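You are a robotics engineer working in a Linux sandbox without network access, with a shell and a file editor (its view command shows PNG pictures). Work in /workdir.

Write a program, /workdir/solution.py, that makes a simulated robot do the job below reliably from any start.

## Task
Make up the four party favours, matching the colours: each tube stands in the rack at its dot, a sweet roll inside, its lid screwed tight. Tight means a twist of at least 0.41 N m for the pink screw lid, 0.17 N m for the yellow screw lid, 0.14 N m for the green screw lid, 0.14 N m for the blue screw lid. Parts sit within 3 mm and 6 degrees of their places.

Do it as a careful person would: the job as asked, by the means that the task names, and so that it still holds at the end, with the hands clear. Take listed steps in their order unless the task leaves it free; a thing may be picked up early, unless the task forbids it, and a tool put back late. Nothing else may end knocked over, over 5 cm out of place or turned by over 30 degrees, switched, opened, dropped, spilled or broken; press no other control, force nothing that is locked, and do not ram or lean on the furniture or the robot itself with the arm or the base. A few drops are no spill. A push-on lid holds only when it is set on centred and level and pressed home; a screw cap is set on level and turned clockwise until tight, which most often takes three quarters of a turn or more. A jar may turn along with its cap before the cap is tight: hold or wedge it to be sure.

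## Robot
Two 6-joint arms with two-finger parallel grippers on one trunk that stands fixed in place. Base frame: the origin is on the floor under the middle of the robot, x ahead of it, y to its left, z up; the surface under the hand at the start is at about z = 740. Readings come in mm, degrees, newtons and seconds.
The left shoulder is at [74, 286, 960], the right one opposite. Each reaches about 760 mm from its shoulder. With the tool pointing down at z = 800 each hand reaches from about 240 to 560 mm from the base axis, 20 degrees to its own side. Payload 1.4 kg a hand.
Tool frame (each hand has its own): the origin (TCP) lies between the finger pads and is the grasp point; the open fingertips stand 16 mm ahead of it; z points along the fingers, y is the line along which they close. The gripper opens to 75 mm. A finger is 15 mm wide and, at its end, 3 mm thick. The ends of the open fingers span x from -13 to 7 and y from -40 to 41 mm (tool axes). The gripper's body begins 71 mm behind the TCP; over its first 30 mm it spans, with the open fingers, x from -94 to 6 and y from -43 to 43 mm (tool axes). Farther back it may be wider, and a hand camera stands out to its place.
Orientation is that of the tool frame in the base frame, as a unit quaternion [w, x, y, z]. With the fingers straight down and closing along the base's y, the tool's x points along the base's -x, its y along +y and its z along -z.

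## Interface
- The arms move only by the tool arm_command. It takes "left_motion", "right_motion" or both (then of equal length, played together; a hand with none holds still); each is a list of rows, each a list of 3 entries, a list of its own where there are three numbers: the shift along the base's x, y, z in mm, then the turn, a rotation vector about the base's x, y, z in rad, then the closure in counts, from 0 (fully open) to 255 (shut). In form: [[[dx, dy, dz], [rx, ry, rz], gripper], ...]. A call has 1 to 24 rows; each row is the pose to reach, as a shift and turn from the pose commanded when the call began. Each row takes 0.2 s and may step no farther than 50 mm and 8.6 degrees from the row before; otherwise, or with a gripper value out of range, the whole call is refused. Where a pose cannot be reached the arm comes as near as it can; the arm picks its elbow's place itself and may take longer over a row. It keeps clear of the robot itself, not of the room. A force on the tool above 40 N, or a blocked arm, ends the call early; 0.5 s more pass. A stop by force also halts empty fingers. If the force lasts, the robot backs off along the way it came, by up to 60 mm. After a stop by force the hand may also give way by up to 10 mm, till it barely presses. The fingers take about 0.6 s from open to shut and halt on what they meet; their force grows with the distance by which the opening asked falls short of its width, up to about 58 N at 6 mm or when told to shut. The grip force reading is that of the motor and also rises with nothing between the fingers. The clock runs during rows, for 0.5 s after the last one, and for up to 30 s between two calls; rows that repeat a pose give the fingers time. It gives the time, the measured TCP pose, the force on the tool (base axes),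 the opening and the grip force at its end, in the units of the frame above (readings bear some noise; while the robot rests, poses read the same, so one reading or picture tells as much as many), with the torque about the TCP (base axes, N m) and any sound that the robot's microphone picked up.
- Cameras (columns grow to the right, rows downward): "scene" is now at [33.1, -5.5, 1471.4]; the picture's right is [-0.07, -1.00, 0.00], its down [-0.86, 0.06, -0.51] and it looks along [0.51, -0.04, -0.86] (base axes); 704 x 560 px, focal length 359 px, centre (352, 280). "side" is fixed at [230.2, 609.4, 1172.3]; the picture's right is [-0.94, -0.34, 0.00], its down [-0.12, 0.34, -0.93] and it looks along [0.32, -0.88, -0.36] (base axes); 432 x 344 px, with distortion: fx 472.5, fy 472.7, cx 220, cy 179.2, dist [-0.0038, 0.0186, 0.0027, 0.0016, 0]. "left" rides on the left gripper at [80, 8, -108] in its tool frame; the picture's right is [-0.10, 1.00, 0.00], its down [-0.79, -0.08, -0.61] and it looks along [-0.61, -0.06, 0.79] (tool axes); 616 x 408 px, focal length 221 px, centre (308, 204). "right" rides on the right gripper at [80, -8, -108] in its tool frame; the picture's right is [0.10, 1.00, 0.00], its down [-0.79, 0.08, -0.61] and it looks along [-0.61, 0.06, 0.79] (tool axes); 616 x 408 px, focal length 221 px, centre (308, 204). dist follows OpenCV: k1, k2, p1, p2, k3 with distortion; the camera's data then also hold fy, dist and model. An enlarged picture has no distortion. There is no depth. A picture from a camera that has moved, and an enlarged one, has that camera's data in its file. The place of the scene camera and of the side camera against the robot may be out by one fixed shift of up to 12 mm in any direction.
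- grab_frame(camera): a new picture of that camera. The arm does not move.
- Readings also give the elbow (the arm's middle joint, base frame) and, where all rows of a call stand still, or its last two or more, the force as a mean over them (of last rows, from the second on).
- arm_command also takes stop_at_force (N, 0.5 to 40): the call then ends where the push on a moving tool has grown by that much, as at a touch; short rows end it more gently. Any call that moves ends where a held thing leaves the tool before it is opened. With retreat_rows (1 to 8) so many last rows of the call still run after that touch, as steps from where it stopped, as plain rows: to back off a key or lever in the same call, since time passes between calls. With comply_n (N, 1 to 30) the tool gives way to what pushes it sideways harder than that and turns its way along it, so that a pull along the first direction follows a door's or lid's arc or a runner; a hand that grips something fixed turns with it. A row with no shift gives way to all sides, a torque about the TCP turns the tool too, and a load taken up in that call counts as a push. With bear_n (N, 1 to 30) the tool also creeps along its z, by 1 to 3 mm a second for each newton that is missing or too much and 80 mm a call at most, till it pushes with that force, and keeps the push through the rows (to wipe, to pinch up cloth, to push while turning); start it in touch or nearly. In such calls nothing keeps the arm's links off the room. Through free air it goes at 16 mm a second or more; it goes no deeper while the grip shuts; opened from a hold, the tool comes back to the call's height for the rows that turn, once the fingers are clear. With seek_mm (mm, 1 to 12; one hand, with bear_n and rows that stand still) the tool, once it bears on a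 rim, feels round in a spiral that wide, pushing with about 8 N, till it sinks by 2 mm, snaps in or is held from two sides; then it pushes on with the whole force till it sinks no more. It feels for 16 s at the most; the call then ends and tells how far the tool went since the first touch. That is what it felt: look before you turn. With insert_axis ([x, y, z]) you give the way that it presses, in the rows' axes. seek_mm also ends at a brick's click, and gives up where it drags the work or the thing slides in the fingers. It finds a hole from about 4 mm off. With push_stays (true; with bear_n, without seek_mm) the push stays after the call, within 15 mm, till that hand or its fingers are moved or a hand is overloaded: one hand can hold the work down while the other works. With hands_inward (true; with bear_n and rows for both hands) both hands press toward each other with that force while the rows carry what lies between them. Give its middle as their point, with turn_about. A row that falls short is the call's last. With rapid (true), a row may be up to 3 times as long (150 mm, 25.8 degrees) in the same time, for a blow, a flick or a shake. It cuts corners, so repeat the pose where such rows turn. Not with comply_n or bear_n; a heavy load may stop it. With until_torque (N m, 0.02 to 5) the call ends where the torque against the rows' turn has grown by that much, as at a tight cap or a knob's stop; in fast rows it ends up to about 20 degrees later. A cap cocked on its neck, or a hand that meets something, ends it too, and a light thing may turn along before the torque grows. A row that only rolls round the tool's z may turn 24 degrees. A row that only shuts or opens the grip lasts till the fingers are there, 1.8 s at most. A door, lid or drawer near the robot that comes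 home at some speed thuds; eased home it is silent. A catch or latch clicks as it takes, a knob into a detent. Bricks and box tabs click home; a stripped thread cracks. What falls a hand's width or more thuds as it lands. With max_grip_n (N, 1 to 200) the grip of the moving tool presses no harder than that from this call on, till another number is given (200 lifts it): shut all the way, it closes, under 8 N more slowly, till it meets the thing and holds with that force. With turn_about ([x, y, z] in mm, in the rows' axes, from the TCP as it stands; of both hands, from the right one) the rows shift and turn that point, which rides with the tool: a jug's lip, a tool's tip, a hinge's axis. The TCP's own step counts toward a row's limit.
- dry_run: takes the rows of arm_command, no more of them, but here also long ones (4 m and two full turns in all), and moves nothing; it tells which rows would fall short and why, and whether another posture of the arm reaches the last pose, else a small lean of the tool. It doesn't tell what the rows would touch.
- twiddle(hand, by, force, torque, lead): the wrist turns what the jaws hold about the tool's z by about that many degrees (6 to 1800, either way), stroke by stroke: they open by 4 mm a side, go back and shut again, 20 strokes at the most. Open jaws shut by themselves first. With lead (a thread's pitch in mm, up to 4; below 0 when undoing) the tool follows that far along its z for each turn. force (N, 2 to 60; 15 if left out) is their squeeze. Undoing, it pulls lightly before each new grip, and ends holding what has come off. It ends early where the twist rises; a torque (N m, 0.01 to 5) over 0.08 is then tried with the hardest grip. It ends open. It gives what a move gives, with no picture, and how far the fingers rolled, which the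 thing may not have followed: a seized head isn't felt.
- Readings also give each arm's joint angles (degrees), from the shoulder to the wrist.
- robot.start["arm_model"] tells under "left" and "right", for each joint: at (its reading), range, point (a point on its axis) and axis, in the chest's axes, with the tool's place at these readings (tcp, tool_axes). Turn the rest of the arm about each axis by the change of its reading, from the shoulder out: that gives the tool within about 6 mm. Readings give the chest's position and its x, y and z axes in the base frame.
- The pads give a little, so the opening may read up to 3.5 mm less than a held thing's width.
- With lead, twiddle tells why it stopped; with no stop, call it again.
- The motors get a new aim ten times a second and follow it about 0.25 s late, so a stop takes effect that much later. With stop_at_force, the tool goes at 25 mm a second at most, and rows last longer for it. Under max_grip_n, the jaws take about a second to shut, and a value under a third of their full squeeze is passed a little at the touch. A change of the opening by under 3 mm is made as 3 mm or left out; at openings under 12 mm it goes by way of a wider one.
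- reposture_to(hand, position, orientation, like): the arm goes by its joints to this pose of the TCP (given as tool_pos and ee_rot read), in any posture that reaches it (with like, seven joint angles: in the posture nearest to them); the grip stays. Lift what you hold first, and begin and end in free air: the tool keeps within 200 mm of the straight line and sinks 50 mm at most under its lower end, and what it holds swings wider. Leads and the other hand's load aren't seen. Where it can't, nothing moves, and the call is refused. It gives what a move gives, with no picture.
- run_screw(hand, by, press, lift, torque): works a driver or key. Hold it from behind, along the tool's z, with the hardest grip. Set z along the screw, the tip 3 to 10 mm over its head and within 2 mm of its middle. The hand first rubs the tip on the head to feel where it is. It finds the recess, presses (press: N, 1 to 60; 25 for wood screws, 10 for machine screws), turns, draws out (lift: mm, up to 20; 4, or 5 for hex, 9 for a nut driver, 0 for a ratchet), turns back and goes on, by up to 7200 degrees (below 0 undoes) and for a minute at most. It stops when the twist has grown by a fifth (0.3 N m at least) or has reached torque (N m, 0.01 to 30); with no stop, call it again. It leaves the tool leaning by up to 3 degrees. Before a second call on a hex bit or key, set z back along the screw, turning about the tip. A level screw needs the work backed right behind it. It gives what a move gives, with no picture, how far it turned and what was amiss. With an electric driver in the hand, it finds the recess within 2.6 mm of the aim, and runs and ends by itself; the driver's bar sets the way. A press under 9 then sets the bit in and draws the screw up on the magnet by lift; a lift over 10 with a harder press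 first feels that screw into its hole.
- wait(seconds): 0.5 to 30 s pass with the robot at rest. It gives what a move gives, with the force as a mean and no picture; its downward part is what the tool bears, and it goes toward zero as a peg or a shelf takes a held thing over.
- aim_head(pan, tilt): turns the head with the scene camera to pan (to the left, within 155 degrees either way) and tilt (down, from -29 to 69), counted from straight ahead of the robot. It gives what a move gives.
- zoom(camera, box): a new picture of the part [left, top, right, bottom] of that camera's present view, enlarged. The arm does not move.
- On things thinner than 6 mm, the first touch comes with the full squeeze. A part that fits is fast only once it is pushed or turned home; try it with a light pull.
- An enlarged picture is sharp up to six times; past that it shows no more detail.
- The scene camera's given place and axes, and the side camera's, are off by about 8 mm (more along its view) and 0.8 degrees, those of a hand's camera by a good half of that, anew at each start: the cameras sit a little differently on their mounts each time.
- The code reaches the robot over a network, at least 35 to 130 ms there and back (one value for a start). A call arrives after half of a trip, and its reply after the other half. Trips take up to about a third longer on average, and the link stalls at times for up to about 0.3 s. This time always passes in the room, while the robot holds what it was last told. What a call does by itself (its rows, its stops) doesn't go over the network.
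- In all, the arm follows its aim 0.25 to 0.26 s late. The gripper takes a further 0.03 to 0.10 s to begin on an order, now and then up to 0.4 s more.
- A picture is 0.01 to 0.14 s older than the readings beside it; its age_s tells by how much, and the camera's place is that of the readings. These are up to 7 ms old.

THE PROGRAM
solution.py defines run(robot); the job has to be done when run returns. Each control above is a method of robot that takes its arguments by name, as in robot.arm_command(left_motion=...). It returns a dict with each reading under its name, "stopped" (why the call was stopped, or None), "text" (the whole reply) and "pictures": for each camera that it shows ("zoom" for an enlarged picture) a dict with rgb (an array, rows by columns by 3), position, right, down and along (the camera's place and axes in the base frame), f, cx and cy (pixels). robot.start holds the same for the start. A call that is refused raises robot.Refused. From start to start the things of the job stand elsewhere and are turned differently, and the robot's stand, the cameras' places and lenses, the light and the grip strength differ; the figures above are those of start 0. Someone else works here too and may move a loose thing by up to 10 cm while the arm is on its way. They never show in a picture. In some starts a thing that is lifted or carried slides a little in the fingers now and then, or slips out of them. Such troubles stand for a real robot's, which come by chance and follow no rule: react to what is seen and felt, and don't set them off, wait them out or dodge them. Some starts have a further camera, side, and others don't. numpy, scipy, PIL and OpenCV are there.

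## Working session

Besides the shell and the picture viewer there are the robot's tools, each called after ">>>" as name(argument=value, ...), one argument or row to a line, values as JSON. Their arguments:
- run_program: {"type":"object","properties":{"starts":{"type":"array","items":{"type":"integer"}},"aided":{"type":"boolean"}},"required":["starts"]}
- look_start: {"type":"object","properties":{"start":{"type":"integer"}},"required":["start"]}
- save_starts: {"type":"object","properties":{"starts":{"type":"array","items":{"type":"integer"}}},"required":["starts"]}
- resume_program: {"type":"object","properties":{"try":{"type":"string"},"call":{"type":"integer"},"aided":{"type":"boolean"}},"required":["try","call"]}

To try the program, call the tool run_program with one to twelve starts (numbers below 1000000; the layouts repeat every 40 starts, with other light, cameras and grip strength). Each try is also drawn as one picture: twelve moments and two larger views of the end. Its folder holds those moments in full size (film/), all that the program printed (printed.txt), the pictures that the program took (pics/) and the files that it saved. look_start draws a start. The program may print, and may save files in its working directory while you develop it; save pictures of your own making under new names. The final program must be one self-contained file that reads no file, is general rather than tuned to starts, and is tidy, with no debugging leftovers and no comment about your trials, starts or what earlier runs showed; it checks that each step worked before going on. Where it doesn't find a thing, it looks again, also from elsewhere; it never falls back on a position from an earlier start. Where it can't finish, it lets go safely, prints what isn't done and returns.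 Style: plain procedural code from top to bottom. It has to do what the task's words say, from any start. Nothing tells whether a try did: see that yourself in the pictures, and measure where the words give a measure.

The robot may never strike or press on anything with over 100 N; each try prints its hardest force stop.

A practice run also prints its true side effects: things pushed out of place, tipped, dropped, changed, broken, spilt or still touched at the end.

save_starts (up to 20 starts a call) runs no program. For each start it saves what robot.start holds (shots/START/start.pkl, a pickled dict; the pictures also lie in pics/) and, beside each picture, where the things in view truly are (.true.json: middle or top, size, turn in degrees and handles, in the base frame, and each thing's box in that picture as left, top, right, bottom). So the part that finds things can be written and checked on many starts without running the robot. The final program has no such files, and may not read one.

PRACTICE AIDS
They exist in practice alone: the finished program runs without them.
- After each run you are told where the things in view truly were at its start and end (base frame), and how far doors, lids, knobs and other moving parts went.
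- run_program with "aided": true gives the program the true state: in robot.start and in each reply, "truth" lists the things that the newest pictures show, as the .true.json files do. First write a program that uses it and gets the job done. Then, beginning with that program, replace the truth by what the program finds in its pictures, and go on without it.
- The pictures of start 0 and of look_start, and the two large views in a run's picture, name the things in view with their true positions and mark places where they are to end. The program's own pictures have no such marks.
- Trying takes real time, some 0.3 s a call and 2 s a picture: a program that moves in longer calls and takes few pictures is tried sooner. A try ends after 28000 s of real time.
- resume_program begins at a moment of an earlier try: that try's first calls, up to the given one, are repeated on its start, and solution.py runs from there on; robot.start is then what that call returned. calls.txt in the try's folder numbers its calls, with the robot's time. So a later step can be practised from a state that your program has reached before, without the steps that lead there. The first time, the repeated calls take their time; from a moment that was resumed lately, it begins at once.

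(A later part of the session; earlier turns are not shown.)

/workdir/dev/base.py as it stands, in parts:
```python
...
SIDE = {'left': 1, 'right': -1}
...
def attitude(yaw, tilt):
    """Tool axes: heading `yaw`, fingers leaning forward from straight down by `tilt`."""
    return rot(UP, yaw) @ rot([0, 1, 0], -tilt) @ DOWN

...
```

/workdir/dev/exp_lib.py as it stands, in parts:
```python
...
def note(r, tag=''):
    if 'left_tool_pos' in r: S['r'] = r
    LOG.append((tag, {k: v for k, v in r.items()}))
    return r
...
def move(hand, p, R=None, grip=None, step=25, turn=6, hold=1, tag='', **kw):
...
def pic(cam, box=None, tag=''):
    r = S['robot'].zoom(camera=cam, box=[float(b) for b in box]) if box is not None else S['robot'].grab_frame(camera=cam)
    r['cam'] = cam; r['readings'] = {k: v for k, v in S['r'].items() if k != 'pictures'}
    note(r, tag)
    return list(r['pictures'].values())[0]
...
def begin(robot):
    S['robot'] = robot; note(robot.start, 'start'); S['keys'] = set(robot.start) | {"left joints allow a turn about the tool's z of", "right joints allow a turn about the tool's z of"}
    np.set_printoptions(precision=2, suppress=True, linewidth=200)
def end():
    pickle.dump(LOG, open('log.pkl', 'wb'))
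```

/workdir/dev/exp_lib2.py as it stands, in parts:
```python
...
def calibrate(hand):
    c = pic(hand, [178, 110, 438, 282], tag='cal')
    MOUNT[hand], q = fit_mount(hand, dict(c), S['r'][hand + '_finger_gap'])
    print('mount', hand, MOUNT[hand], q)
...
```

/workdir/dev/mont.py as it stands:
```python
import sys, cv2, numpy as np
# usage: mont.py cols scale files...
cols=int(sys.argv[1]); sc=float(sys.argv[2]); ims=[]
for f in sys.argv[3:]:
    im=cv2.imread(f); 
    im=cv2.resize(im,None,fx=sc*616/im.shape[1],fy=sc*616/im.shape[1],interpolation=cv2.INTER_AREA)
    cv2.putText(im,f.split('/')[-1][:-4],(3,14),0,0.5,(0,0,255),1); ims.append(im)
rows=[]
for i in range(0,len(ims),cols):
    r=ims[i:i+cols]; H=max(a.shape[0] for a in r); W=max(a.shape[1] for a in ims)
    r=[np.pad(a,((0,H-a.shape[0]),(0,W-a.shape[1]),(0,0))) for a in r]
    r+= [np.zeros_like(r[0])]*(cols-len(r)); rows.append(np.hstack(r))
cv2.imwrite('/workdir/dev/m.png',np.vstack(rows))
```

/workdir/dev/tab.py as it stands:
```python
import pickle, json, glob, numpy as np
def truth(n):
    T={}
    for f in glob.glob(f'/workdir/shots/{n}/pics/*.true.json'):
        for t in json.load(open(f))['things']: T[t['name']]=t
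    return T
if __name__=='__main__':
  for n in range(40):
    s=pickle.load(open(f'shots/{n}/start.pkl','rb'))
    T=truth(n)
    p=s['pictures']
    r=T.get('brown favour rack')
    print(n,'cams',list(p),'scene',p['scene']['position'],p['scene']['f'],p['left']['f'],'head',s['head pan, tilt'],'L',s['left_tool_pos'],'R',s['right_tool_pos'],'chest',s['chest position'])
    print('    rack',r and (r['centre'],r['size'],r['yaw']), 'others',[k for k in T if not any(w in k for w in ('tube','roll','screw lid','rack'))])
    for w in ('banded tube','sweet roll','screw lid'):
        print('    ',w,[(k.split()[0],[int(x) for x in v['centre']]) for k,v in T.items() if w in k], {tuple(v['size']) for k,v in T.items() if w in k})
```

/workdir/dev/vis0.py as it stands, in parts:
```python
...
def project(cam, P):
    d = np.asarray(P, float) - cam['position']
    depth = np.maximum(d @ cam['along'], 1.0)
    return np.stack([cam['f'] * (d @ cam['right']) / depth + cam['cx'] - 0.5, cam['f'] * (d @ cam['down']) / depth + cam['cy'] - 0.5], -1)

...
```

View /workdir/dev/m.png

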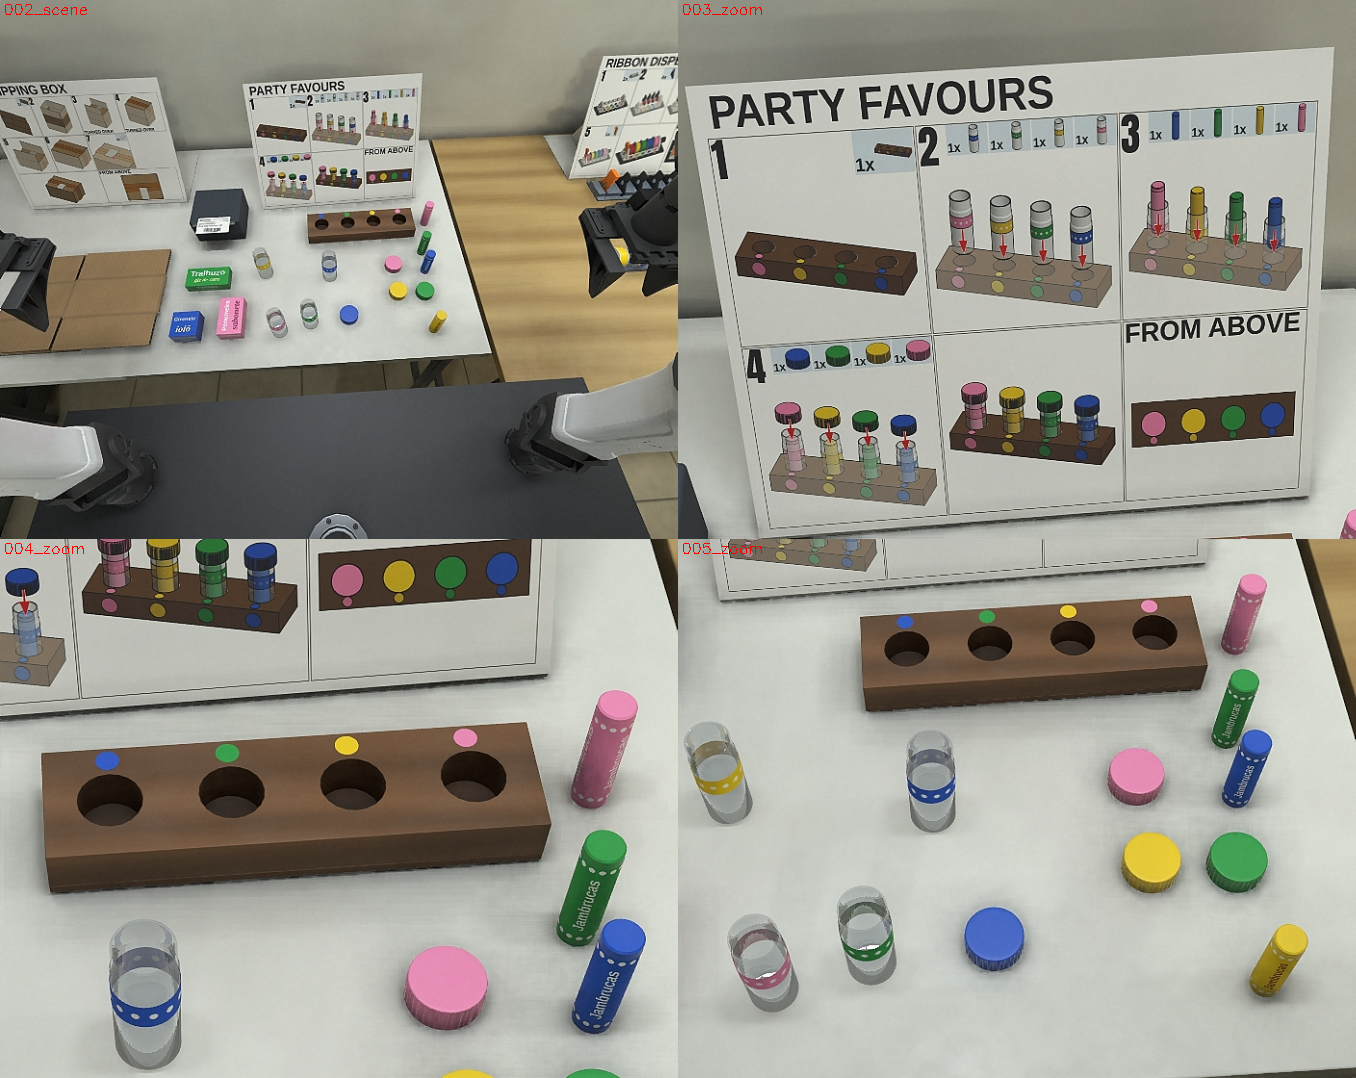

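```bash
cd /workdir && cat > dev/rk.py <<'E'
import cv2, numpy as np, json
im=cv2.imread('runs/004_start0/pics/004_zoom.png'); print(im.shape)
s=704/678.
src=np.float32([[41,753-539],[528,723-539],[551,824-539],[46,857-539]])*s
k=5
dst=np.float32([[0,0],[270,0],[270,72],[0,72]])*k+50
H=cv2.getPerspectiveTransform(src,dst)
o=cv2.warpPerspective(im,H,(270*k+100,72*k+100),flags=cv2.INTER_CUBIC)
o=np.clip(o.astype(float)*1.8,0,255).astype(np.uint8)
for x in (-99,-33,33,99):
    cv2.circle(o,(int((135+x)*k+50),36*k+50),int(18*k),(0,255,0),1)
    cv2.circle(o,(int((135+x)*k+50),(36-27)*k+50),int(6.5*k),(255,255,255),1)
cv2.rectangle(o,(50,50),(50+270*k,50+72*k),(0,0,255),1)
cv2.imwrite('dev/m.png',o)
E
python3 dev/rk.py; python3 - <<'E'
import sys; sys.path.insert(0,'/workdir/dev')
from tab import truth
for n in range(40):
    T=truth(n)
    print(n,[(k[:12],v.get('centre'),v.get('size'),v.get('yaw')) if 'size' in v and 'rack' not in k else (v if 'rack' not in k else (v['centre'],v['yaw'])) for k,v in T.items() if not any(w in k for w in ('tube','roll','screw lid','box','spool'))])
E
```

```text
(560, 704, 3)
0 [([595.0, -96.0, 757.0], 91.0)]
1 [([599.0, 26.0, 757.0], -93.0)]
2 [([626.0, 9.0, 757.0], -87.0)]
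3 [([596.0, -64.0, 757.0], -99.0)]
4 [([578.0, -31.0, 757.0], -83.0)]
5 [([565.0, -96.0, 757.0], -75.0)]
6 [([665.0, -114.0, 757.0], -73.0)]
7 [([627.0, -31.0, 757.0], -85.0)]
8 [([613.0, -181.0, 757.0], 90.0)]
9 [([597.0, -78.0, 757.0], -89.0)]
10 [([478.0, -142.0, 757.0], -95.0)]
11 [([607.0, -4.0, 757.0], 82.0)]
12 [([582.0, 3.0, 757.0], -88.0)]
13 [([646.0, 41.0, 757.0], 79.0)]
14 [([566.0, -47.0, 757.0], -93.0)]
15 [([627.0, -52.0, 757.0], 86.0)]
16 [([628.0, -157.0, 757.0], -94.0)]
17 [([626.0, 4.0, 757.0], -80.0)]
18 [([513.0, 17.0, 757.0], -72.0)]
19 [([528.0, 12.0, 757.0], 98.0), ('address labe', [524.0, 410.0, 815.0], [76.0, 46.0, 0.0], -90.0)]
20 [([677.0, -134.0, 757.0], -75.0)]
21 [([582.0, -74.0, 757.0], 76.0)]
22 [([520.0, -22.0, 757.0], -103.0)]
23 [([535.0, 40.0, 757.0], -90.0)]
24 [([538.0, -231.0, 757.0], 101.0)]
25 [([635.0, -32.0, 757.0], 88.0)]
26 [([541.0, -162.0, 757.0], 97.0)]
27 [([699.0, -47.0, 757.0], -85.0)]
28 [([611.0, -173.0, 757.0], -76.0)]
29 [([506.0, -29.0, 757.0], -91.0)]
30 [([594.0, -44.0, 757.0], -99.0)]
31 [([639.0, -15.0, 757.0], -102.0)]
32 [([552.0, -85.0, 757.0], -93.0)]
33 [([631.0, 3.0, 757.0], -76.0)]
34 [([568.0, -91.0, 757.0], -94.0)]
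35 [([507.0, -151.0, 757.0], -90.0)]
36 [([583.0, -132.0, 757.0], 86.0)]
37 [([571.0, 5.0, 757.0], -103.0)]
38 [([514.0, -124.0, 757.0], 85.0)]
39 [([681.0, -10.0, 757.0], -100.0)]
```

View /workdir/dev/m.png

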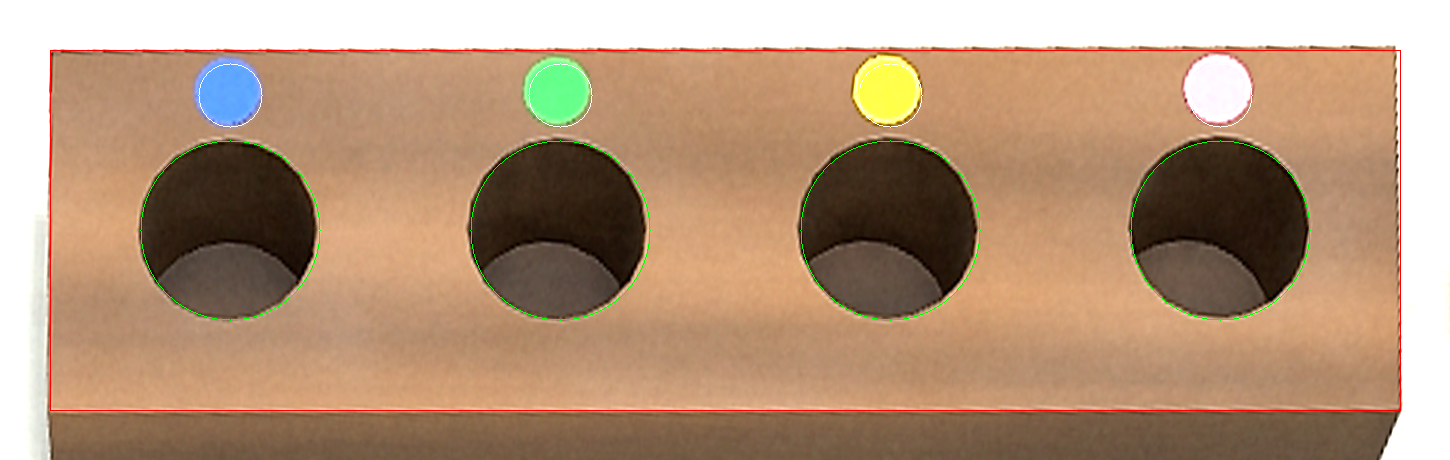

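```bash
cd /workdir
cat > dev/e8.py <<'E'
def run(robot):
    begin(robot)
    for hand in SIDE:
        s = SIDE[hand]
        move(hand, [250, 430 * s, 1020], attitude(0, 0), step=45, turn=8)
    note(robot.aim_head(pan=0, tilt=60))
    cam = pic('scene', tag='full')
    corners = np.array([[x, y, z] for x, z in ((190, 740), (760, 830)) for y in (-430, 380)])
    u = project(cam, corners)
    lo, hi = u.min(0), u.max(0)
    h = hi[1] - lo[1]; w = h * 704 / 560
    pic('scene', [lo[0], lo[1], lo[0] + w, hi[1]], tag='tile')
    pic('scene', [hi[0] - w, lo[1], hi[0], hi[1]], tag='tile')
    for hand in SIDE:
        s = SIDE[hand]
        move(hand, [270, 230 * s, 960], attitude(-50 * s, 0), step=45, turn=8)
        calibrate(hand)
    end()
E
cat dev/base.py dev/vis0.py dev/vis1.py dev/exp_lib.py dev/exp_lib2.py dev/e8.py > solution.py
```

```text
(no output)
```

>>> run_program(
  starts=[2,6,10,13,18,24,27,35],
  aided=true,
)

```text
start 2: the program ran to its end; ended at 9 s after 10 calls; force stops 0; side effects: none; picture: runs/012_start2/film.png
truly, at the start (base frame, mm): brown favour rack middle [626.0, 9.0, 757.0], turned -87.0 degrees; pink banded tube middle [407.0, 84.0, 785.0], turned 22.0 degrees; pink sweet roll middle [429.0, -165.0, 778.0], turned 171.0 degrees; yellow banded tube middle [609.0, 235.0, 785.0], turned 101.0 degrees; yellow sweet roll middle [365.0, -176.0, 778.0], turned 23.0 degrees; green banded tube middle [518.0, 164.0, 785.0], turned 109.0 degrees; green sweet roll middle [426.0, -33.0, 778.0], turned 141.0 degrees; blue banded tube middle [483.0, 92.0, 785.0], turned -85.0 degrees; blue sweet roll middle [328.0, -118.0, 778.0], turned -165.0 degrees; pink screw lid middle [546.0, 5.0, 749.0], turned -1.0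 degrees; yellow screw lid middle [478.0, -33.0, 749.0], turned -88.0 degrees; green screw lid middle [353.0, -46.0, 749.0], turned 118.0 degrees; blue screw lid middle [419.0, 155.0, 749.0], turned -88.0 degrees; pink soap box middle [408.0, 310.0, 756.0], turned -90.0 degrees; blue yo-yo box middle [393.0, 405.0, 758.0], turned -90.0 degrees; yellow ribbon spool middle [500.0, -592.0, 771.0], turned 176.0 degrees
truly, at the end (base frame, mm): brown favour rack middle [626.0, 9.0, 757.0], turned -87.0 degrees; pink banded tube middle [407.0, 84.0, 785.0], turned 22.0 degrees; pink sweet roll middle [429.0, -165.0, 778.0], turned 171.0 degrees; yellow banded tube middle [609.0, 235.0, 785.0], turned 101.0 degrees; yellow sweet roll middle [365.0, -176.0, 778.0], turned 23.0 degrees; green banded tube middle [518.0, 164.0, 785.0], turned 109.0 degrees; green sweet roll middle [426.0, -33.0, 778.0], turned 141.0 degrees; blue banded tube middle [483.0, 92.0, 785.0], turned -85.0 degrees; blue sweet roll middle [328.0, -118.0, 778.0], turned -165.0 degrees; pink screw lid middle [546.0, 5.0, 749.0], turned -1.0 degrees; yellow screw lid middle [478.0, -33.0, 749.0], turned -88.0 degrees; green screw lid middle [353.0, -46.0, 749.0], turned 118.0 degrees; blue screw lid middle [419.0, 155.0, 749.0], turned -88.0 degrees; pink soap box middle [408.0, 310.0, 756.0], turned -90.0 degrees; blue yo-yo box middle [393.0, 405.0, 758.0], turned -90.0 degrees; green crayon box middle [513.0, 375.0, 753.0], turned -90.0 degrees
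truly, parts that move: brown shipping box right bottom flap turns from 90 (shut) to 0 (open) degrees: -0 at the start, -0 to -0 on the way, -0 at the end
 2.2 l [ 249.5  430.1 1018.1] [0.2 0.5] j6 -29.0 F [1.1, 0.9, 0.7] T [0.07, 0.01, 0.04] gap 75.2 0.0 
 3.2 r [ 250.4 -430.2 1020.7] [ 0.  -0.2] j6 -29.0 F [2.0, -0.3, 0.0] T [-0.01, -0.02, -0.02] gap 75.2 0.1 
 7.0 l [270.4 231.6 962.1] [-0.7 -0.1] j6 -27.2 F [-1.3, 1.6, -0.6] T [0.01, 0.03, 0.03] gap 75.2 0.1 
mount left [ 0.82 -1.75  1.61 -0.02 -0.12  0.01] 0.9459459459459459
 9.3 r [ 271.4 -228.8  958.7] [0. 0.] j6 -26.5 F [0.9, 1.1, -0.2] T [0.01, -0.04, 0.01] gap 75.2 0.0 
mount right [-6.83  5.07 10.94  0.03 -0.02 -0.05] 0.918918918918919

start 6: the program ran to its end; ended at 8 s after 10 calls; force stops 0; side effects: none; picture: runs/012_start6/film.png
truly, at the start (base frame, mm): brown favour rack middle [665.0, -114.0, 757.0], turned -73.0 degrees; pink banded tube middle [386.0, 2.0, 785.0], turned -10.0 degrees; pink sweet roll middle [530.0, -237.0, 778.0], turned -15.0 degrees; yellow banded tube middle [532.0, 134.0, 785.0], turned 16.0 degrees; yellow sweet roll middle [379.0, -250.0, 778.0], turned 161.0 degrees; green banded tube middle [411.0, 115.0, 785.0], turned -50.0 degrees; green sweet roll middle [546.0, -69.0, 778.0], turned -146.0 degrees; blue banded tube middle [553.0, 76.0, 785.0], turned -98.0 degrees; blue sweet roll middle [515.0, -304.0, 778.0], turned 64.0 degrees; pink screw lid middle [493.0, -177.0, 749.0], turned -79.0 degrees; yellow screw lid middle [479.0, -33.0, 749.0], turned 151.0 degrees; green screw lid middle [458.0, -271.0, 749.0], turned -114.0 degrees; blue screw lid middle [418.0, -153.0, 749.0], turned 24.0 degrees; brown shipping box back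 bottom flap middle [447.0, 485.0, 751.0], turned to 0.0 degrees (shut 90.0, open 0.0); blue yo-yo box middle [443.0, 305.0, 758.0], turned -90.0 degrees; brown shipping box back wall middle [533.0, 485.0, 751.0], turned to 178.0 degrees (shut 90.0, open 0.0)
truly, at the end (base frame, mm): brown favour rack middle [665.0, -114.0, 757.0], turned -73.0 degrees; pink banded tube middle [386.0, 2.0, 785.0], turned -10.0 degrees; pink sweet roll middle [530.0, -237.0, 778.0], turned -15.0 degrees; yellow banded tube middle [532.0, 134.0, 785.0], turned 16.0 degrees; yellow sweet roll middle [379.0, -250.0, 778.0], turned 161.0 degrees; green banded tube middle [411.0, 115.0, 785.0], turned -50.0 degrees; green sweet roll middle [546.0, -69.0, 778.0], turned -146.0 degrees; blue banded tube middle [553.0, 76.0, 785.0], turned -98.0 degrees; blue sweet roll middle [515.0, -304.0, 778.0], turned 64.0 degrees; pink screw lid middle [493.0, -177.0, 749.0], turned -79.0 degrees; yellow screw lid middle [479.0, -33.0, 749.0], turned 151.0 degrees; green screw lid middle [458.0, -271.0, 749.0], turned -114.0 degrees; blue screw lid middle [418.0, -153.0, 749.0], turned 24.0 degrees; blue yo-yo box middle [443.0, 305.0, 758.0], turned -90.0 degrees; pink soap box middle [458.0, 210.0, 756.0], turned -90.0 degrees; green crayon box middle [563.0, 275.0, 753.0], turned -90.0 degrees
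truly, parts that move: brown shipping box back bottom flap turns from 90 (shut) to 0 (open) degrees: 0 at the start, 0 to 0 on the way, 0 at the end; brown shipping box back wall turns from 90 (shut) to 0 (open) degrees: 178 at the start, 178 to 178 on the way, 178 at the end; brown shipping box right bottom flap turns from 90 (shut) to 0 (open) degrees: -0 at the start, -0 to -0 on the way, -0 at the end
 1.0 l [ 249.4  430.3 1021.3] [-0.2 -0. ] j6 -28.9 F [2.1, 0.6, 0.9] T [0.03, -0.03, 0.03] gap 75.0 0.1 
 2.2 r [ 248.7 -429.7 1018.9] [-0.2  0.1] j6 -29.2 F [-0.9, 0.1, -1.3] T [-0.03, 0.0, 0.04] gap 75.0 0.0 
 5.6 l [269.9 228.4 959.1] [ 0.1 -0.4] j6 -26.3 F [-1.9, 1.2, -2.0] T [0.0, -0.01, 0.02] gap 75.0 0.1 
mount left [-4.55 -3.7   3.26  0.05 -0.09  0.04] 0.7432432432432432
 7.8 r [ 269.2 -227.4  960.2] [0.2 0.2] j6 -25.9 F [0.3, 0.0, 0.1] T [0.0, 0.01, 0.01] gap 75.0 0.1 
mount right [-0.91  0.76  0.74  0.03 -0.04 -0.04] 0.7162162162162162

start 10: the program ran to its end; ended at 11 s after 10 calls; force stops 0; side effects: none; picture: runs/012_start10/film.png
truly, at the start (base frame, mm): brown favour rack middle [478.0, -142.0, 757.0], turned -95.0 degrees; pink banded tube middle [323.0, 60.0, 785.0], turned -49.0 degrees; pink sweet roll middle [488.0, -311.0, 778.0], turned 148.0 degrees; yellow banded tube middle [385.0, 65.0, 785.0], turned -108.0 degrees; yellow sweet roll middle [374.0, -281.0, 778.0], turned -138.0 degrees; green banded tube middle [488.0, 172.0, 785.0], turned 170.0 degrees; green sweet roll middle [403.0, -233.0, 778.0], turned -86.0 degrees; blue banded tube middle [453.0, 44.0, 785.0], turned -77.0 degrees; blue sweet roll middle [259.0, -313.0, 778.0], turned 145.0 degrees; pink screw lid middle [372.0, -149.0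, 749.0], turned -100.0 degrees; yellow screw lid middle [383.0, -74.0, 749.0], turned -96.0 degrees; green screw lid middle [265.0, -220.0, 749.0], turned -53.0 degrees; blue screw lid middle [280.0, -121.0, 749.0], turned -51.0 degrees; pink soap box middle [308.0, 210.0, 756.0], turned -90.0 degrees; blue yo-yo box middle [293.0, 305.0, 758.0], turned -90.0 degrees; green crayon box middle [413.0, 275.0, 753.0], turned -90.0 degrees
truly, at the end (base frame, mm): brown favour rack middle [478.0, -142.0, 757.0], turned -95.0 degrees; pink banded tube middle [323.0, 60.0, 785.0], turned -49.0 degrees; pink sweet roll middle [488.0, -311.0, 778.0], turned 148.0 degrees; yellow banded tube middle [385.0, 65.0, 785.0], turned -108.0 degrees; yellow sweet roll middle [374.0, -281.0, 778.0], turned -138.0 degrees; green banded tube middle [488.0, 172.0, 785.0], turned 170.0 degrees; green sweet roll middle [403.0, -233.0, 778.0], turned -86.0 degrees; blue banded tube middle [453.0, 44.0, 785.0], turned -77.0 degrees; blue sweet roll middle [259.0, -313.0, 778.0], turned 145.0 degrees; pink screw lid middle [372.0, -149.0, 749.0], turned -100.0 degrees; yellow screw lid middle [383.0, -74.0, 749.0], turned -96.0 degrees; green screw lid middle [265.0, -220.0, 749.0], turned -53.0 degrees; blue screw lid middle [280.0, -121.0, 749.0], turned -51.0 degrees; pink soap box middle [308.0, 210.0, 756.0], turned -90.0 degrees; blue yo-yo box middle [293.0, 305.0, 758.0], turned -90.0 degrees; green crayon box middle [413.0, 275.0, 753.0], turned -90.0 degrees
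truly, parts that move: brown shipping box back bottom flap turns from 90 (shut) to 0 (open) degrees: 0 at the start, 0 to 0 on the way, 0 at the end; brown shipping box right bottom flap turns from 90 (shut) to 0 (open) degrees: -0 at the start, -0 to -0 on the way, -0 at the end
 2.6 l [ 249.7  428.  1017.2] [0.2 0.3] j6 -28.6 F [-0.7, -0.4, -0.5] T [0.05, -0.04, 0.03] gap 75.1 0.0 
 4.4 r [ 249.5 -430.7 1017.6] [ 0.1 -0.3] j6 -29.0 F [-2.0, 0.7, -0.7] T [-0.04, -0.02, -0.02] gap 75.1 0.1 
 8.2 l [270.6 234.8 963.5] [-0.2 -0.3] j6 -27.6 F [-1.1, 0.8, -0.1] T [-0.03, 0.02, 0.0] gap 75.1 0.0 
mount left [-3.6  -3.02 -1.85 -0.05 -0.15  0.04] 0.918918918918919
 10.6 r [ 269.3 -229.8  960. ] [-0.2  0.3] j6 -26.7 F [-1.1, 0.8, -0.5] T [-0.02, 0.02, -0.02] gap 75.1 0.1 
mount right [-5.27  0.06 -0.02  0.18 -0.11 -0.18] 0.8513513513513513

start 13: the program ran to its end; ended at 9 s after 10 calls; force stops 0; side effects: none; picture: runs/012_start13/film.png
truly, at the start (base frame, mm): brown favour rack middle [646.0, 41.0, 757.0], turned 79.0 degrees; pink banded tube middle [436.0, 60.0, 785.0], turned 149.0 degrees; pink sweet roll middle [682.0, -194.0, 778.0], turned 131.0 degrees; yellow banded tube middle [495.0, 230.0, 785.0], turned 161.0 degrees; yellow sweet roll middle [460.0, -110.0, 778.0], turned -119.0 degrees; green banded tube middle [396.0, 233.0, 785.0], turned 138.0 degrees; green sweet roll middle [531.0, -211.0, 778.0], turned 111.0 degrees; blue banded tube middle [458.0, 153.0, 785.0], turned 37.0 degrees; blue sweet roll middle [453.0, -181.0, 778.0], turned 153.0 degrees; pink screw lid middle [564.0, -140.0, 749.0], turned -80.0 degrees; yellow screw lid middle [523.0, 76.0, 749.0], turned 130.0 degrees; green screw lid middle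 [458.0, -15.0, 749.0], turned -176.0 degrees; blue screw lid middle [389.0, -31.0, 749.0], turned -167.0 degrees; pink soap box middle [458.0, 310.0, 756.0], turned -90.0 degrees; blue yo-yo box middle [443.0, 405.0, 758.0], turned -90.0 degrees; yellow ribbon spool middle [550.0, -592.0, 771.0], turned 176.0 degrees
truly, at the end (base frame, mm): brown favour rack middle [646.0, 41.0, 757.0], turned 79.0 degrees; pink banded tube middle [436.0, 60.0, 785.0], turned 149.0 degrees; pink sweet roll middle [682.0, -194.0, 778.0], turned 131.0 degrees; yellow banded tube middle [495.0, 230.0, 785.0], turned 161.0 degrees; yellow sweet roll middle [460.0, -110.0, 778.0], turned -119.0 degrees; green banded tube middle [396.0, 233.0, 785.0], turned 138.0 degrees; green sweet roll middle [531.0, -211.0, 778.0], turned 111.0 degrees; blue banded tube middle [458.0, 153.0, 785.0], turned 37.0 degrees; blue sweet roll middle [453.0, -181.0, 778.0], turned 153.0 degrees; pink screw lid middle [564.0, -140.0, 749.0], turned -80.0 degrees; yellow screw lid middle [523.0, 76.0, 749.0], turned 130.0 degrees; green screw lid middle [458.0, -15.0, 749.0], turned -176.0 degrees; blue screw lid middle [389.0, -31.0, 749.0], turned -167.0 degrees; pink soap box middle [458.0, 310.0, 756.0], turned -90.0 degrees; blue yo-yo box middle [443.0, 405.0, 758.0], turned -90.0 degrees; green crayon box middle [563.0, 375.0, 753.0], turned -90.0 degrees
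truly, parts that move: brown shipping box right bottom flap turns from 90 (shut) to 0 (open) degrees: -0 at the start, -0 to -0 on the way, -0 at the end
 2.2 l [ 249.2  430.  1020.5] [0.2 0.1] j6 -29.0 F [-1.2, -0.1, -1.9] T [0.04, 0.02, 0.0] gap 75.0 0.0 
 3.3 r [ 249.6 -430.3 1019.3] [-0.1 -0.2] j6 -29.0 F [0.0, -0.3, 0.2] T [0.0, 0.01, 0.04] gap 75.0 0.0 
 6.8 l [270.1 230.  959.7] [-0.  -0.1] j6 -26.5 F [0.0, -0.1, 1.2] T [0.01, -0.02, -0.02] gap 75.0 0.0 
mount left [-2.82 -0.59  1.21  0.04 -0.05 -0.  ] 0.8783783783783784
 9.1 r [ 269.6 -229.6  960.6] [-0.3  0.4] j6 -26.6 F [0.6, 0.8, 0.4] T [0.01, 0.02, -0.02] gap 75.0 0.1 
mount right [-0.88  4.27  6.2   0.01  0.06 -0.02] 0.7837837837837838

start 18: the program ran to its end; ended at 11 s after 10 calls; force stops 0; side effects: none; picture: runs/012_start18/film.png
truly, at the start (base frame, mm): brown favour rack middle [513.0, 17.0, 757.0], turned -72.0 degrees; pink banded tube middle [276.0, 124.0, 785.0], turned -144.0 degrees; pink sweet roll middle [454.0, -149.0, 778.0], turned -173.0 degrees; yellow banded tube middle [461.0, 214.0, 785.0], turned -51.0 degrees; yellow sweet roll middle [226.0, -102.0, 778.0], turned 32.0 degrees; green banded tube middle [423.0, 279.0, 785.0], turned 100.0 degrees; green sweet roll middle [397.0, -107.0, 778.0], turned -172.0 degrees; blue banded tube middle [380.0, 103.0, 785.0], turned -106.0 degrees; blue sweet roll middle [323.0, -158.0, 778.0], turned 121.0 degrees; pink screw lid middle [390.0, -41.0, 749.0], turned 21.0 degrees; yellow screw lid middle [361.0, 42.0, 749.0], turned 93.0 degrees; green screw lid middle [294.0, -82.0, 749.0], turned -54.0 degrees; blue screw lid middle [269.0, 21.0, 749.0], turned -156.0 degrees; pink soap box middle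 [308.0, 310.0, 756.0], turned -90.0 degrees; green crayon box middle [413.0, 375.0, 753.0], turned -90.0 degrees; blue yo-yo box middle [293.0, 405.0, 758.0], turned -90.0 degrees
truly, at the end (base frame, mm): brown favour rack middle [513.0, 17.0, 757.0], turned -72.0 degrees; pink banded tube middle [276.0, 124.0, 785.0], turned -144.0 degrees; pink sweet roll middle [454.0, -149.0, 778.0], turned -173.0 degrees; yellow banded tube middle [461.0, 214.0, 785.0], turned -51.0 degrees; yellow sweet roll middle [226.0, -102.0, 778.0], turned 32.0 degrees; green banded tube middle [423.0, 279.0, 785.0], turned 100.0 degrees; green sweet roll middle [397.0, -107.0, 778.0], turned -172.0 degrees; blue banded tube middle [380.0, 103.0, 785.0], turned -106.0 degrees; blue sweet roll middle [323.0, -158.0, 778.0], turned 121.0 degrees; pink screw lid middle [390.0, -41.0, 749.0], turned 21.0 degrees; yellow screw lid middle [361.0, 42.0, 749.0], turned 93.0 degrees; green screw lid middle [294.0, -82.0, 749.0], turned -54.0 degrees; blue screw lid middle [269.0, 21.0, 749.0], turned -156.0 degrees; pink soap box middle [308.0, 310.0, 756.0], turned -90.0 degrees; blue yo-yo box middle [293.0, 405.0, 758.0], turned -90.0 degrees; green crayon box middle [413.0, 375.0, 753.0], turned -90.0 degrees
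truly, parts that move: brown shipping box right bottom flap turns from 90 (shut) to 0 (open) degrees: -0 at the start, -0 to -0 on the way, -0 at the end
 2.4 l [ 248.4  431.4 1019.8] [0.  0.5] j6 -29.3 F [-1.4, -0.6, -1.4] T [0.03, 0.02, -0.01] gap 75.1 0.0 
 4.8 r [ 254.2 -430.7 1019.7] [ 0.2 -0.3] j6 -28.7 F [-0.4, 0.6, -1.3] T [-0.02, 0.01, -0.01] gap 75.1 0.1 
 8.2 l [270.8 226.7 958.9] [-0.4 -0.2] j6 -26.0 F [3.5, -0.8, 1.4] T [-0.01, 0.04, 0.07] gap 75.1 0.0 
mount left [-3.52 -1.1  -0.75  0.14 -0.05 -0.09] 0.8918918918918919
 10.5 r [ 264.2 -231.   958.6] [-0.8  0.3] j6 -26.2 F [-2.4, -0.9, -1.4] T [0.01, -0.04, -0.01] gap 75.1 0.1 
mount right [-3.42 -2.38  5.31 -0.09  0.02  0.01] 0.8783783783783784

start 24: the program ran to its end; ended at 11 s after 10 calls; force stops 0; side effects: none; picture: runs/012_start24/film.png
truly, at the start (base frame, mm): brown favour rack middle [538.0, -231.0, 757.0], turned 101.0 degrees; pink banded tube middle [325.0, -32.0, 785.0], turned -55.0 degrees; pink sweet roll middle [394.0, -366.0, 778.0], turned -161.0 degrees; yellow banded tube middle [620.0, -3.0, 785.0], turned 104.0 degrees; yellow sweet roll middle [328.0, -299.0, 778.0], turned -13.0 degrees; green banded tube middle [313.0, 30.0, 785.0], turned 116.0 degrees; green sweet roll middle [295.0, -209.0, 778.0], turned 119.0 degrees; blue banded tube middle [522.0, 3.0, 785.0], turned -82.0 degrees; blue sweet roll middle [279.0, -300.0, 778.0], turned -117.0 degrees; pink screw lid middle [407.0, -268.0, 749.0], turned -47.0 degrees; yellow screw lid middle [420.0, -104.0, 749.0], turned -78.0 degrees; green screw lid middle [280.0, -118.0, 749.0], turned -105.0 degrees; blue screw lid middle [419.0, -22.0, 749.0], turned -100.0 degrees; pink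 soap box middle [358.0, 160.0, 756.0], turned -90.0 degrees; blue yo-yo box middle [343.0, 255.0, 758.0], turned -90.0 degrees; green crayon box middle [463.0, 225.0, 753.0], turned -90.0 degrees
truly, at the end (base frame, mm): brown favour rack middle [538.0, -231.0, 757.0], turned 101.0 degrees; pink banded tube middle [325.0, -32.0, 785.0], turned -55.0 degrees; pink sweet roll middle [394.0, -366.0, 778.0], turned -161.0 degrees; yellow banded tube middle [620.0, -3.0, 785.0], turned 104.0 degrees; yellow sweet roll middle [328.0, -299.0, 778.0], turned -13.0 degrees; green banded tube middle [313.0, 30.0, 785.0], turned 116.0 degrees; green sweet roll middle [295.0, -209.0, 778.0], turned 119.0 degrees; blue banded tube middle [522.0, 3.0, 785.0], turned -82.0 degrees; blue sweet roll middle [279.0, -300.0, 778.0], turned -117.0 degrees; pink screw lid middle [407.0, -268.0, 749.0], turned -47.0 degrees; yellow screw lid middle [420.0, -104.0, 749.0], turned -78.0 degrees; green screw lid middle [280.0, -118.0, 749.0], turned -105.0 degrees; blue screw lid middle [419.0, -22.0, 749.0], turned -100.0 degrees; blue yo-yo box middle [343.0, 255.0, 758.0], turned -90.0 degrees; pink soap box middle [358.0, 160.0, 756.0], turned -90.0 degrees; green crayon box middle [463.0, 225.0, 753.0], turned -90.0 degrees
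truly, parts that move: brown shipping box back bottom flap turns from 90 (shut) to 0 (open) degrees: 0 at the start, 0 to 0 on the way, 0 at the end; brown shipping box right bottom flap turns from 90 (shut) to 0 (open) degrees: -0 at the start, -0 to -0 on the way, -0 at the end; brown shipping box back wall turns from 90 (shut) to 0 (open) degrees: 178 at the start, 178 to 178 on the way, 178 at the end
 2.8 l [ 250.8  428.2 1019.1] [0.1 0.5] j6 -28.4 F [-0.9, -0.5, -0.8] T [0.04, 0.0, 0.03] gap 75.0 0.0 
 4.4 r [ 249.6 -431.2 1024.2] [ 0.2 -0.3] j6 -29.2 F [-1.5, 1.2, -1.2] T [-0.06, 0.0, -0.03] gap 75.0 0.1 
 8.6 l [270.8 231.2 959.9] [-0.4 -0.3] j6 -27.1 F [-3.0, 0.5, -2.4] T [-0.01, -0.03, 0.0] gap 75.0 0.1 
mount left [ 4.7  -1.99 -6.5   0.01 -0.07 -0.01] 0.9459459459459459
 11.0 r [ 268.4 -230.1  956.5] [-0.3  0.1] j6 -26.5 F [-1.9, -0.1, 0.2] T [0.01, 0.01, 0.02] gap 75.0 0.1 
mount right [-0.84  2.14  5.95  0.02 -0.11 -0.05] 0.8378378378378378

start 27: the program ran to its end; ended at 9 s after 10 calls; force stops 0; side effects: none; picture: runs/012_start27/film.png
truly, at the start (base frame, mm): brown favour rack middle [699.0, -47.0, 757.0], turned -85.0 degrees; pink banded tube middle [419.0, 20.0, 785.0], turned -37.0 degrees; pink sweet roll middle [658.0, -289.0, 778.0], turned -73.0 degrees; yellow banded tube middle [569.0, 110.0, 785.0], turned -152.0 degrees; yellow sweet roll middle [413.0, -282.0, 778.0], turned 140.0 degrees; green banded tube middle [408.0, 96.0, 785.0], turned 102.0 degrees; green sweet roll middle [541.0, -235.0, 778.0], turned 169.0 degrees; blue banded tube middle [510.0, 10.0, 785.0], turned -110.0 degrees; blue sweet roll middle [468.0, -269.0, 778.0], turned -170.0 degrees; pink screw lid middle [500.0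, -145.0, 749.0], turned -96.0 degrees; yellow screw lid middle [567.0, -78.0, 749.0], turned -54.0 degrees; green screw lid middle [420.0, -194.0, 749.0], turned 144.0 degrees; blue screw lid middle [455.0, -62.0, 749.0], turned -153.0 degrees; brown shipping box back bottom flap middle [447.0, 485.0, 751.0], turned to 0.0 degrees (shut 90.0, open 0.0); blue yo-yo box middle [443.0, 305.0, 758.0], turned -90.0 degrees; brown shipping box back wall middle [533.0, 485.0, 751.0], turned to 178.0 degrees (shut 90.0, open 0.0)
truly, at the end (base frame, mm): brown favour rack middle [699.0, -47.0, 757.0], turned -85.0 degrees; pink banded tube middle [419.0, 20.0, 785.0], turned -37.0 degrees; pink sweet roll middle [658.0, -289.0, 778.0], turned -73.0 degrees; yellow banded tube middle [569.0, 110.0, 785.0], turned -152.0 degrees; yellow sweet roll middle [413.0, -282.0, 778.0], turned 140.0 degrees; green banded tube middle [408.0, 96.0, 785.0], turned 102.0 degrees; green sweet roll middle [541.0, -235.0, 778.0], turned 169.0 degrees; blue banded tube middle [510.0, 10.0, 785.0], turned -110.0 degrees; blue sweet roll middle [468.0, -269.0, 778.0], turned -170.0 degrees; pink screw lid middle [500.0, -145.0, 749.0], turned -96.0 degrees; yellow screw lid middle [567.0, -78.0, 749.0], turned -54.0 degrees; green screw lid middle [420.0, -194.0, 749.0], turned 144.0 degrees; blue screw lid middle [455.0, -62.0, 749.0], turned -153.0 degrees; blue yo-yo box middle [443.0, 305.0, 758.0], turned -90.0 degrees; pink soap box middle [458.0, 210.0, 756.0], turned -90.0 degrees; green crayon box middle [563.0, 275.0, 753.0], turned -90.0 degrees
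truly, parts that move: brown shipping box back bottom flap turns from 90 (shut) to 0 (open) degrees: 0 at the start, 0 to 0 on the way, 0 at the end; brown shipping box back wall turns from 90 (shut) to 0 (open) degrees: 178 at the start, 178 to 178 on the way, 178 at the end; brown shipping box right bottom flap turns from 90 (shut) to 0 (open) degrees: -0 at the start, -0 to -0 on the way, -0 at the end
 1.2 l [ 249.3  430.2 1019.3] [-0.1  0. ] j6 -29.1 F [1.1, 0.0, 0.8] T [0.03, 0.02, 0.0] gap 74.9 0.0 
 2.4 r [ 250.4 -430.5 1019.8] [ 0.  -0.1] j6 -29.1 F [3.8, -2.0, 1.4] T [0.03, -0.01, 0.08] gap 74.9 0.0 
 6.2 l [270.2 229.3 961.1] [-0.1 -0.3] j6 -26.8 F [1.5, -1.2, 1.1] T [-0.05, 0.07, -0.04] gap 74.9 0.0 
mount left [-0.2   5.65 -4.6   0.09 -0.08 -0.05] 0.8108108108108109
 8.6 r [ 269.  -228.5  960.6] [0.1 0.4] j6 -26.4 F [0.6, 0.7, 0.6] T [-0.01, -0.02, -0.02] gap 74.9 0.1 
mount right [-3.25 -4.18  1.65  0.05 -0.1  -0.07] 0.7702702702702703

start 35: the program ran to its end; ended at 10 s after 10 calls; force stops 0; side effects: none; picture: runs/012_start35/film.png
truly, at the start (base frame, mm): brown favour rack middle [507.0, -151.0, 757.0], turned -90.0 degrees; pink banded tube middle [320.0, 29.0, 785.0], turned 65.0 degrees; pink sweet roll middle [452.0, -336.0, 778.0], turned -165.0 degrees; yellow banded tube middle [501.0, 77.0, 785.0], turned -44.0 degrees; yellow sweet roll middle [260.0, -282.0, 778.0], turned -153.0 degrees; green banded tube middle [244.0, 64.0, 785.0], turned 66.0 degrees; green sweet roll middle [333.0, -252.0, 778.0], turned -175.0 degrees; blue banded tube middle [428.0, -31.0, 785.0], turned 65.0 degrees; blue sweet roll middle [402.0, -263.0, 778.0], turned -74.0 degrees; pink screw lid middle [369.0, -198.0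, 749.0], turned -95.0 degrees; yellow screw lid middle [353.0, -96.0, 749.0], turned -91.0 degrees; green screw lid middle [234.0, -218.0, 749.0], turned 149.0 degrees; blue screw lid middle [257.0, -143.0, 749.0], turned 78.0 degrees; pink soap box middle [308.0, 160.0, 756.0], turned -90.0 degrees; blue yo-yo box middle [293.0, 255.0, 758.0], turned -90.0 degrees; green crayon box middle [413.0, 225.0, 753.0], turned -90.0 degrees
truly, at the end (base frame, mm): brown favour rack middle [507.0, -151.0, 757.0], turned -90.0 degrees; pink banded tube middle [320.0, 29.0, 785.0], turned 65.0 degrees; pink sweet roll middle [452.0, -336.0, 778.0], turned -165.0 degrees; yellow banded tube middle [501.0, 77.0, 785.0], turned -44.0 degrees; yellow sweet roll middle [260.0, -282.0, 778.0], turned -153.0 degrees; green banded tube middle [244.0, 64.0, 785.0], turned 66.0 degrees; green sweet roll middle [333.0, -252.0, 778.0], turned -175.0 degrees; blue banded tube middle [428.0, -31.0, 785.0], turned 65.0 degrees; blue sweet roll middle [402.0, -263.0, 778.0], turned -74.0 degrees; pink screw lid middle [369.0, -198.0, 749.0], turned -95.0 degrees; yellow screw lid middle [353.0, -96.0, 749.0], turned -91.0 degrees; green screw lid middle [234.0, -218.0, 749.0], turned 149.0 degrees; blue screw lid middle [257.0, -143.0, 749.0], turned 78.0 degrees; blue yo-yo box middle [293.0, 255.0, 758.0], turned -90.0 degrees; pink soap box middle [308.0, 160.0, 756.0], turned -90.0 degrees; green crayon box middle [413.0, 225.0, 753.0], turned -90.0 degrees
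truly, parts that move: brown shipping box back bottom flap turns from 90 (shut) to 0 (open) degrees: 0 at the start, 0 to 0 on the way, 0 at the end; brown shipping box right bottom flap turns from 90 (shut) to 0 (open) degrees: -0 at the start, -0 to -0 on the way, -0 at the end; brown shipping box back wall turns from 90 (shut) to 0 (open) degrees: 178 at the start, 178 to 178 on the way, 178 at the end
 2.6 l [ 250.4  431.6 1020.4] [0.3 0.5] j6 -29.2 F [-2.4, 0.9, -0.9] T [0.06, 0.0, 0.0] gap 75.0 0.0 
 4.1 r [ 249.8 -431.9 1018.1] [-0.  -0.3] j6 -29.0 F [0.2, 0.2, -1.2] T [-0.02, 0.01, -0.02] gap 75.0 0.0 
 7.6 l [269.3 229.7 959.4] [-0.4 -0.1] j6 -26.5 F [2.7, -2.1, 1.1] T [-0.01, 0.04, 0.0] gap 75.0 0.1 
mount left [-1.66 -3.83 -1.87  0.07 -0.12 -0.02] 0.8783783783783784
 10.0 r [ 269.  -228.2  962.8] [-0.   0.4] j6 -26.5 F [-1.0, -0.7, 0.3] T [-0.02, 0.03, 0.0] gap 75.0 0.0 
mount right [-1.18 -0.9   8.47  0.09  0.06 -0.12] 0.8243243243243243
```

```bash
cd /workdir; ls runs/012_start2/pics; python3 dev/mont.py 4 0.8 $(for s in 2 6 10 13 18 24 27 35; do ls runs/012_start$s/pics/00[56]_zoom.png; done)
```

```text
000_left.json
000_left.png
000_right.json
000_right.png
000_scene.json
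000_scene.png
000_side.json
000_side.png
004_scene.json
004_scene.png
005_zoom.json
005_zoom.png
006_zoom.json
006_zoom.png
008_zoom.json
008_zoom.png
010_zoom.json
010_zoom.png
```

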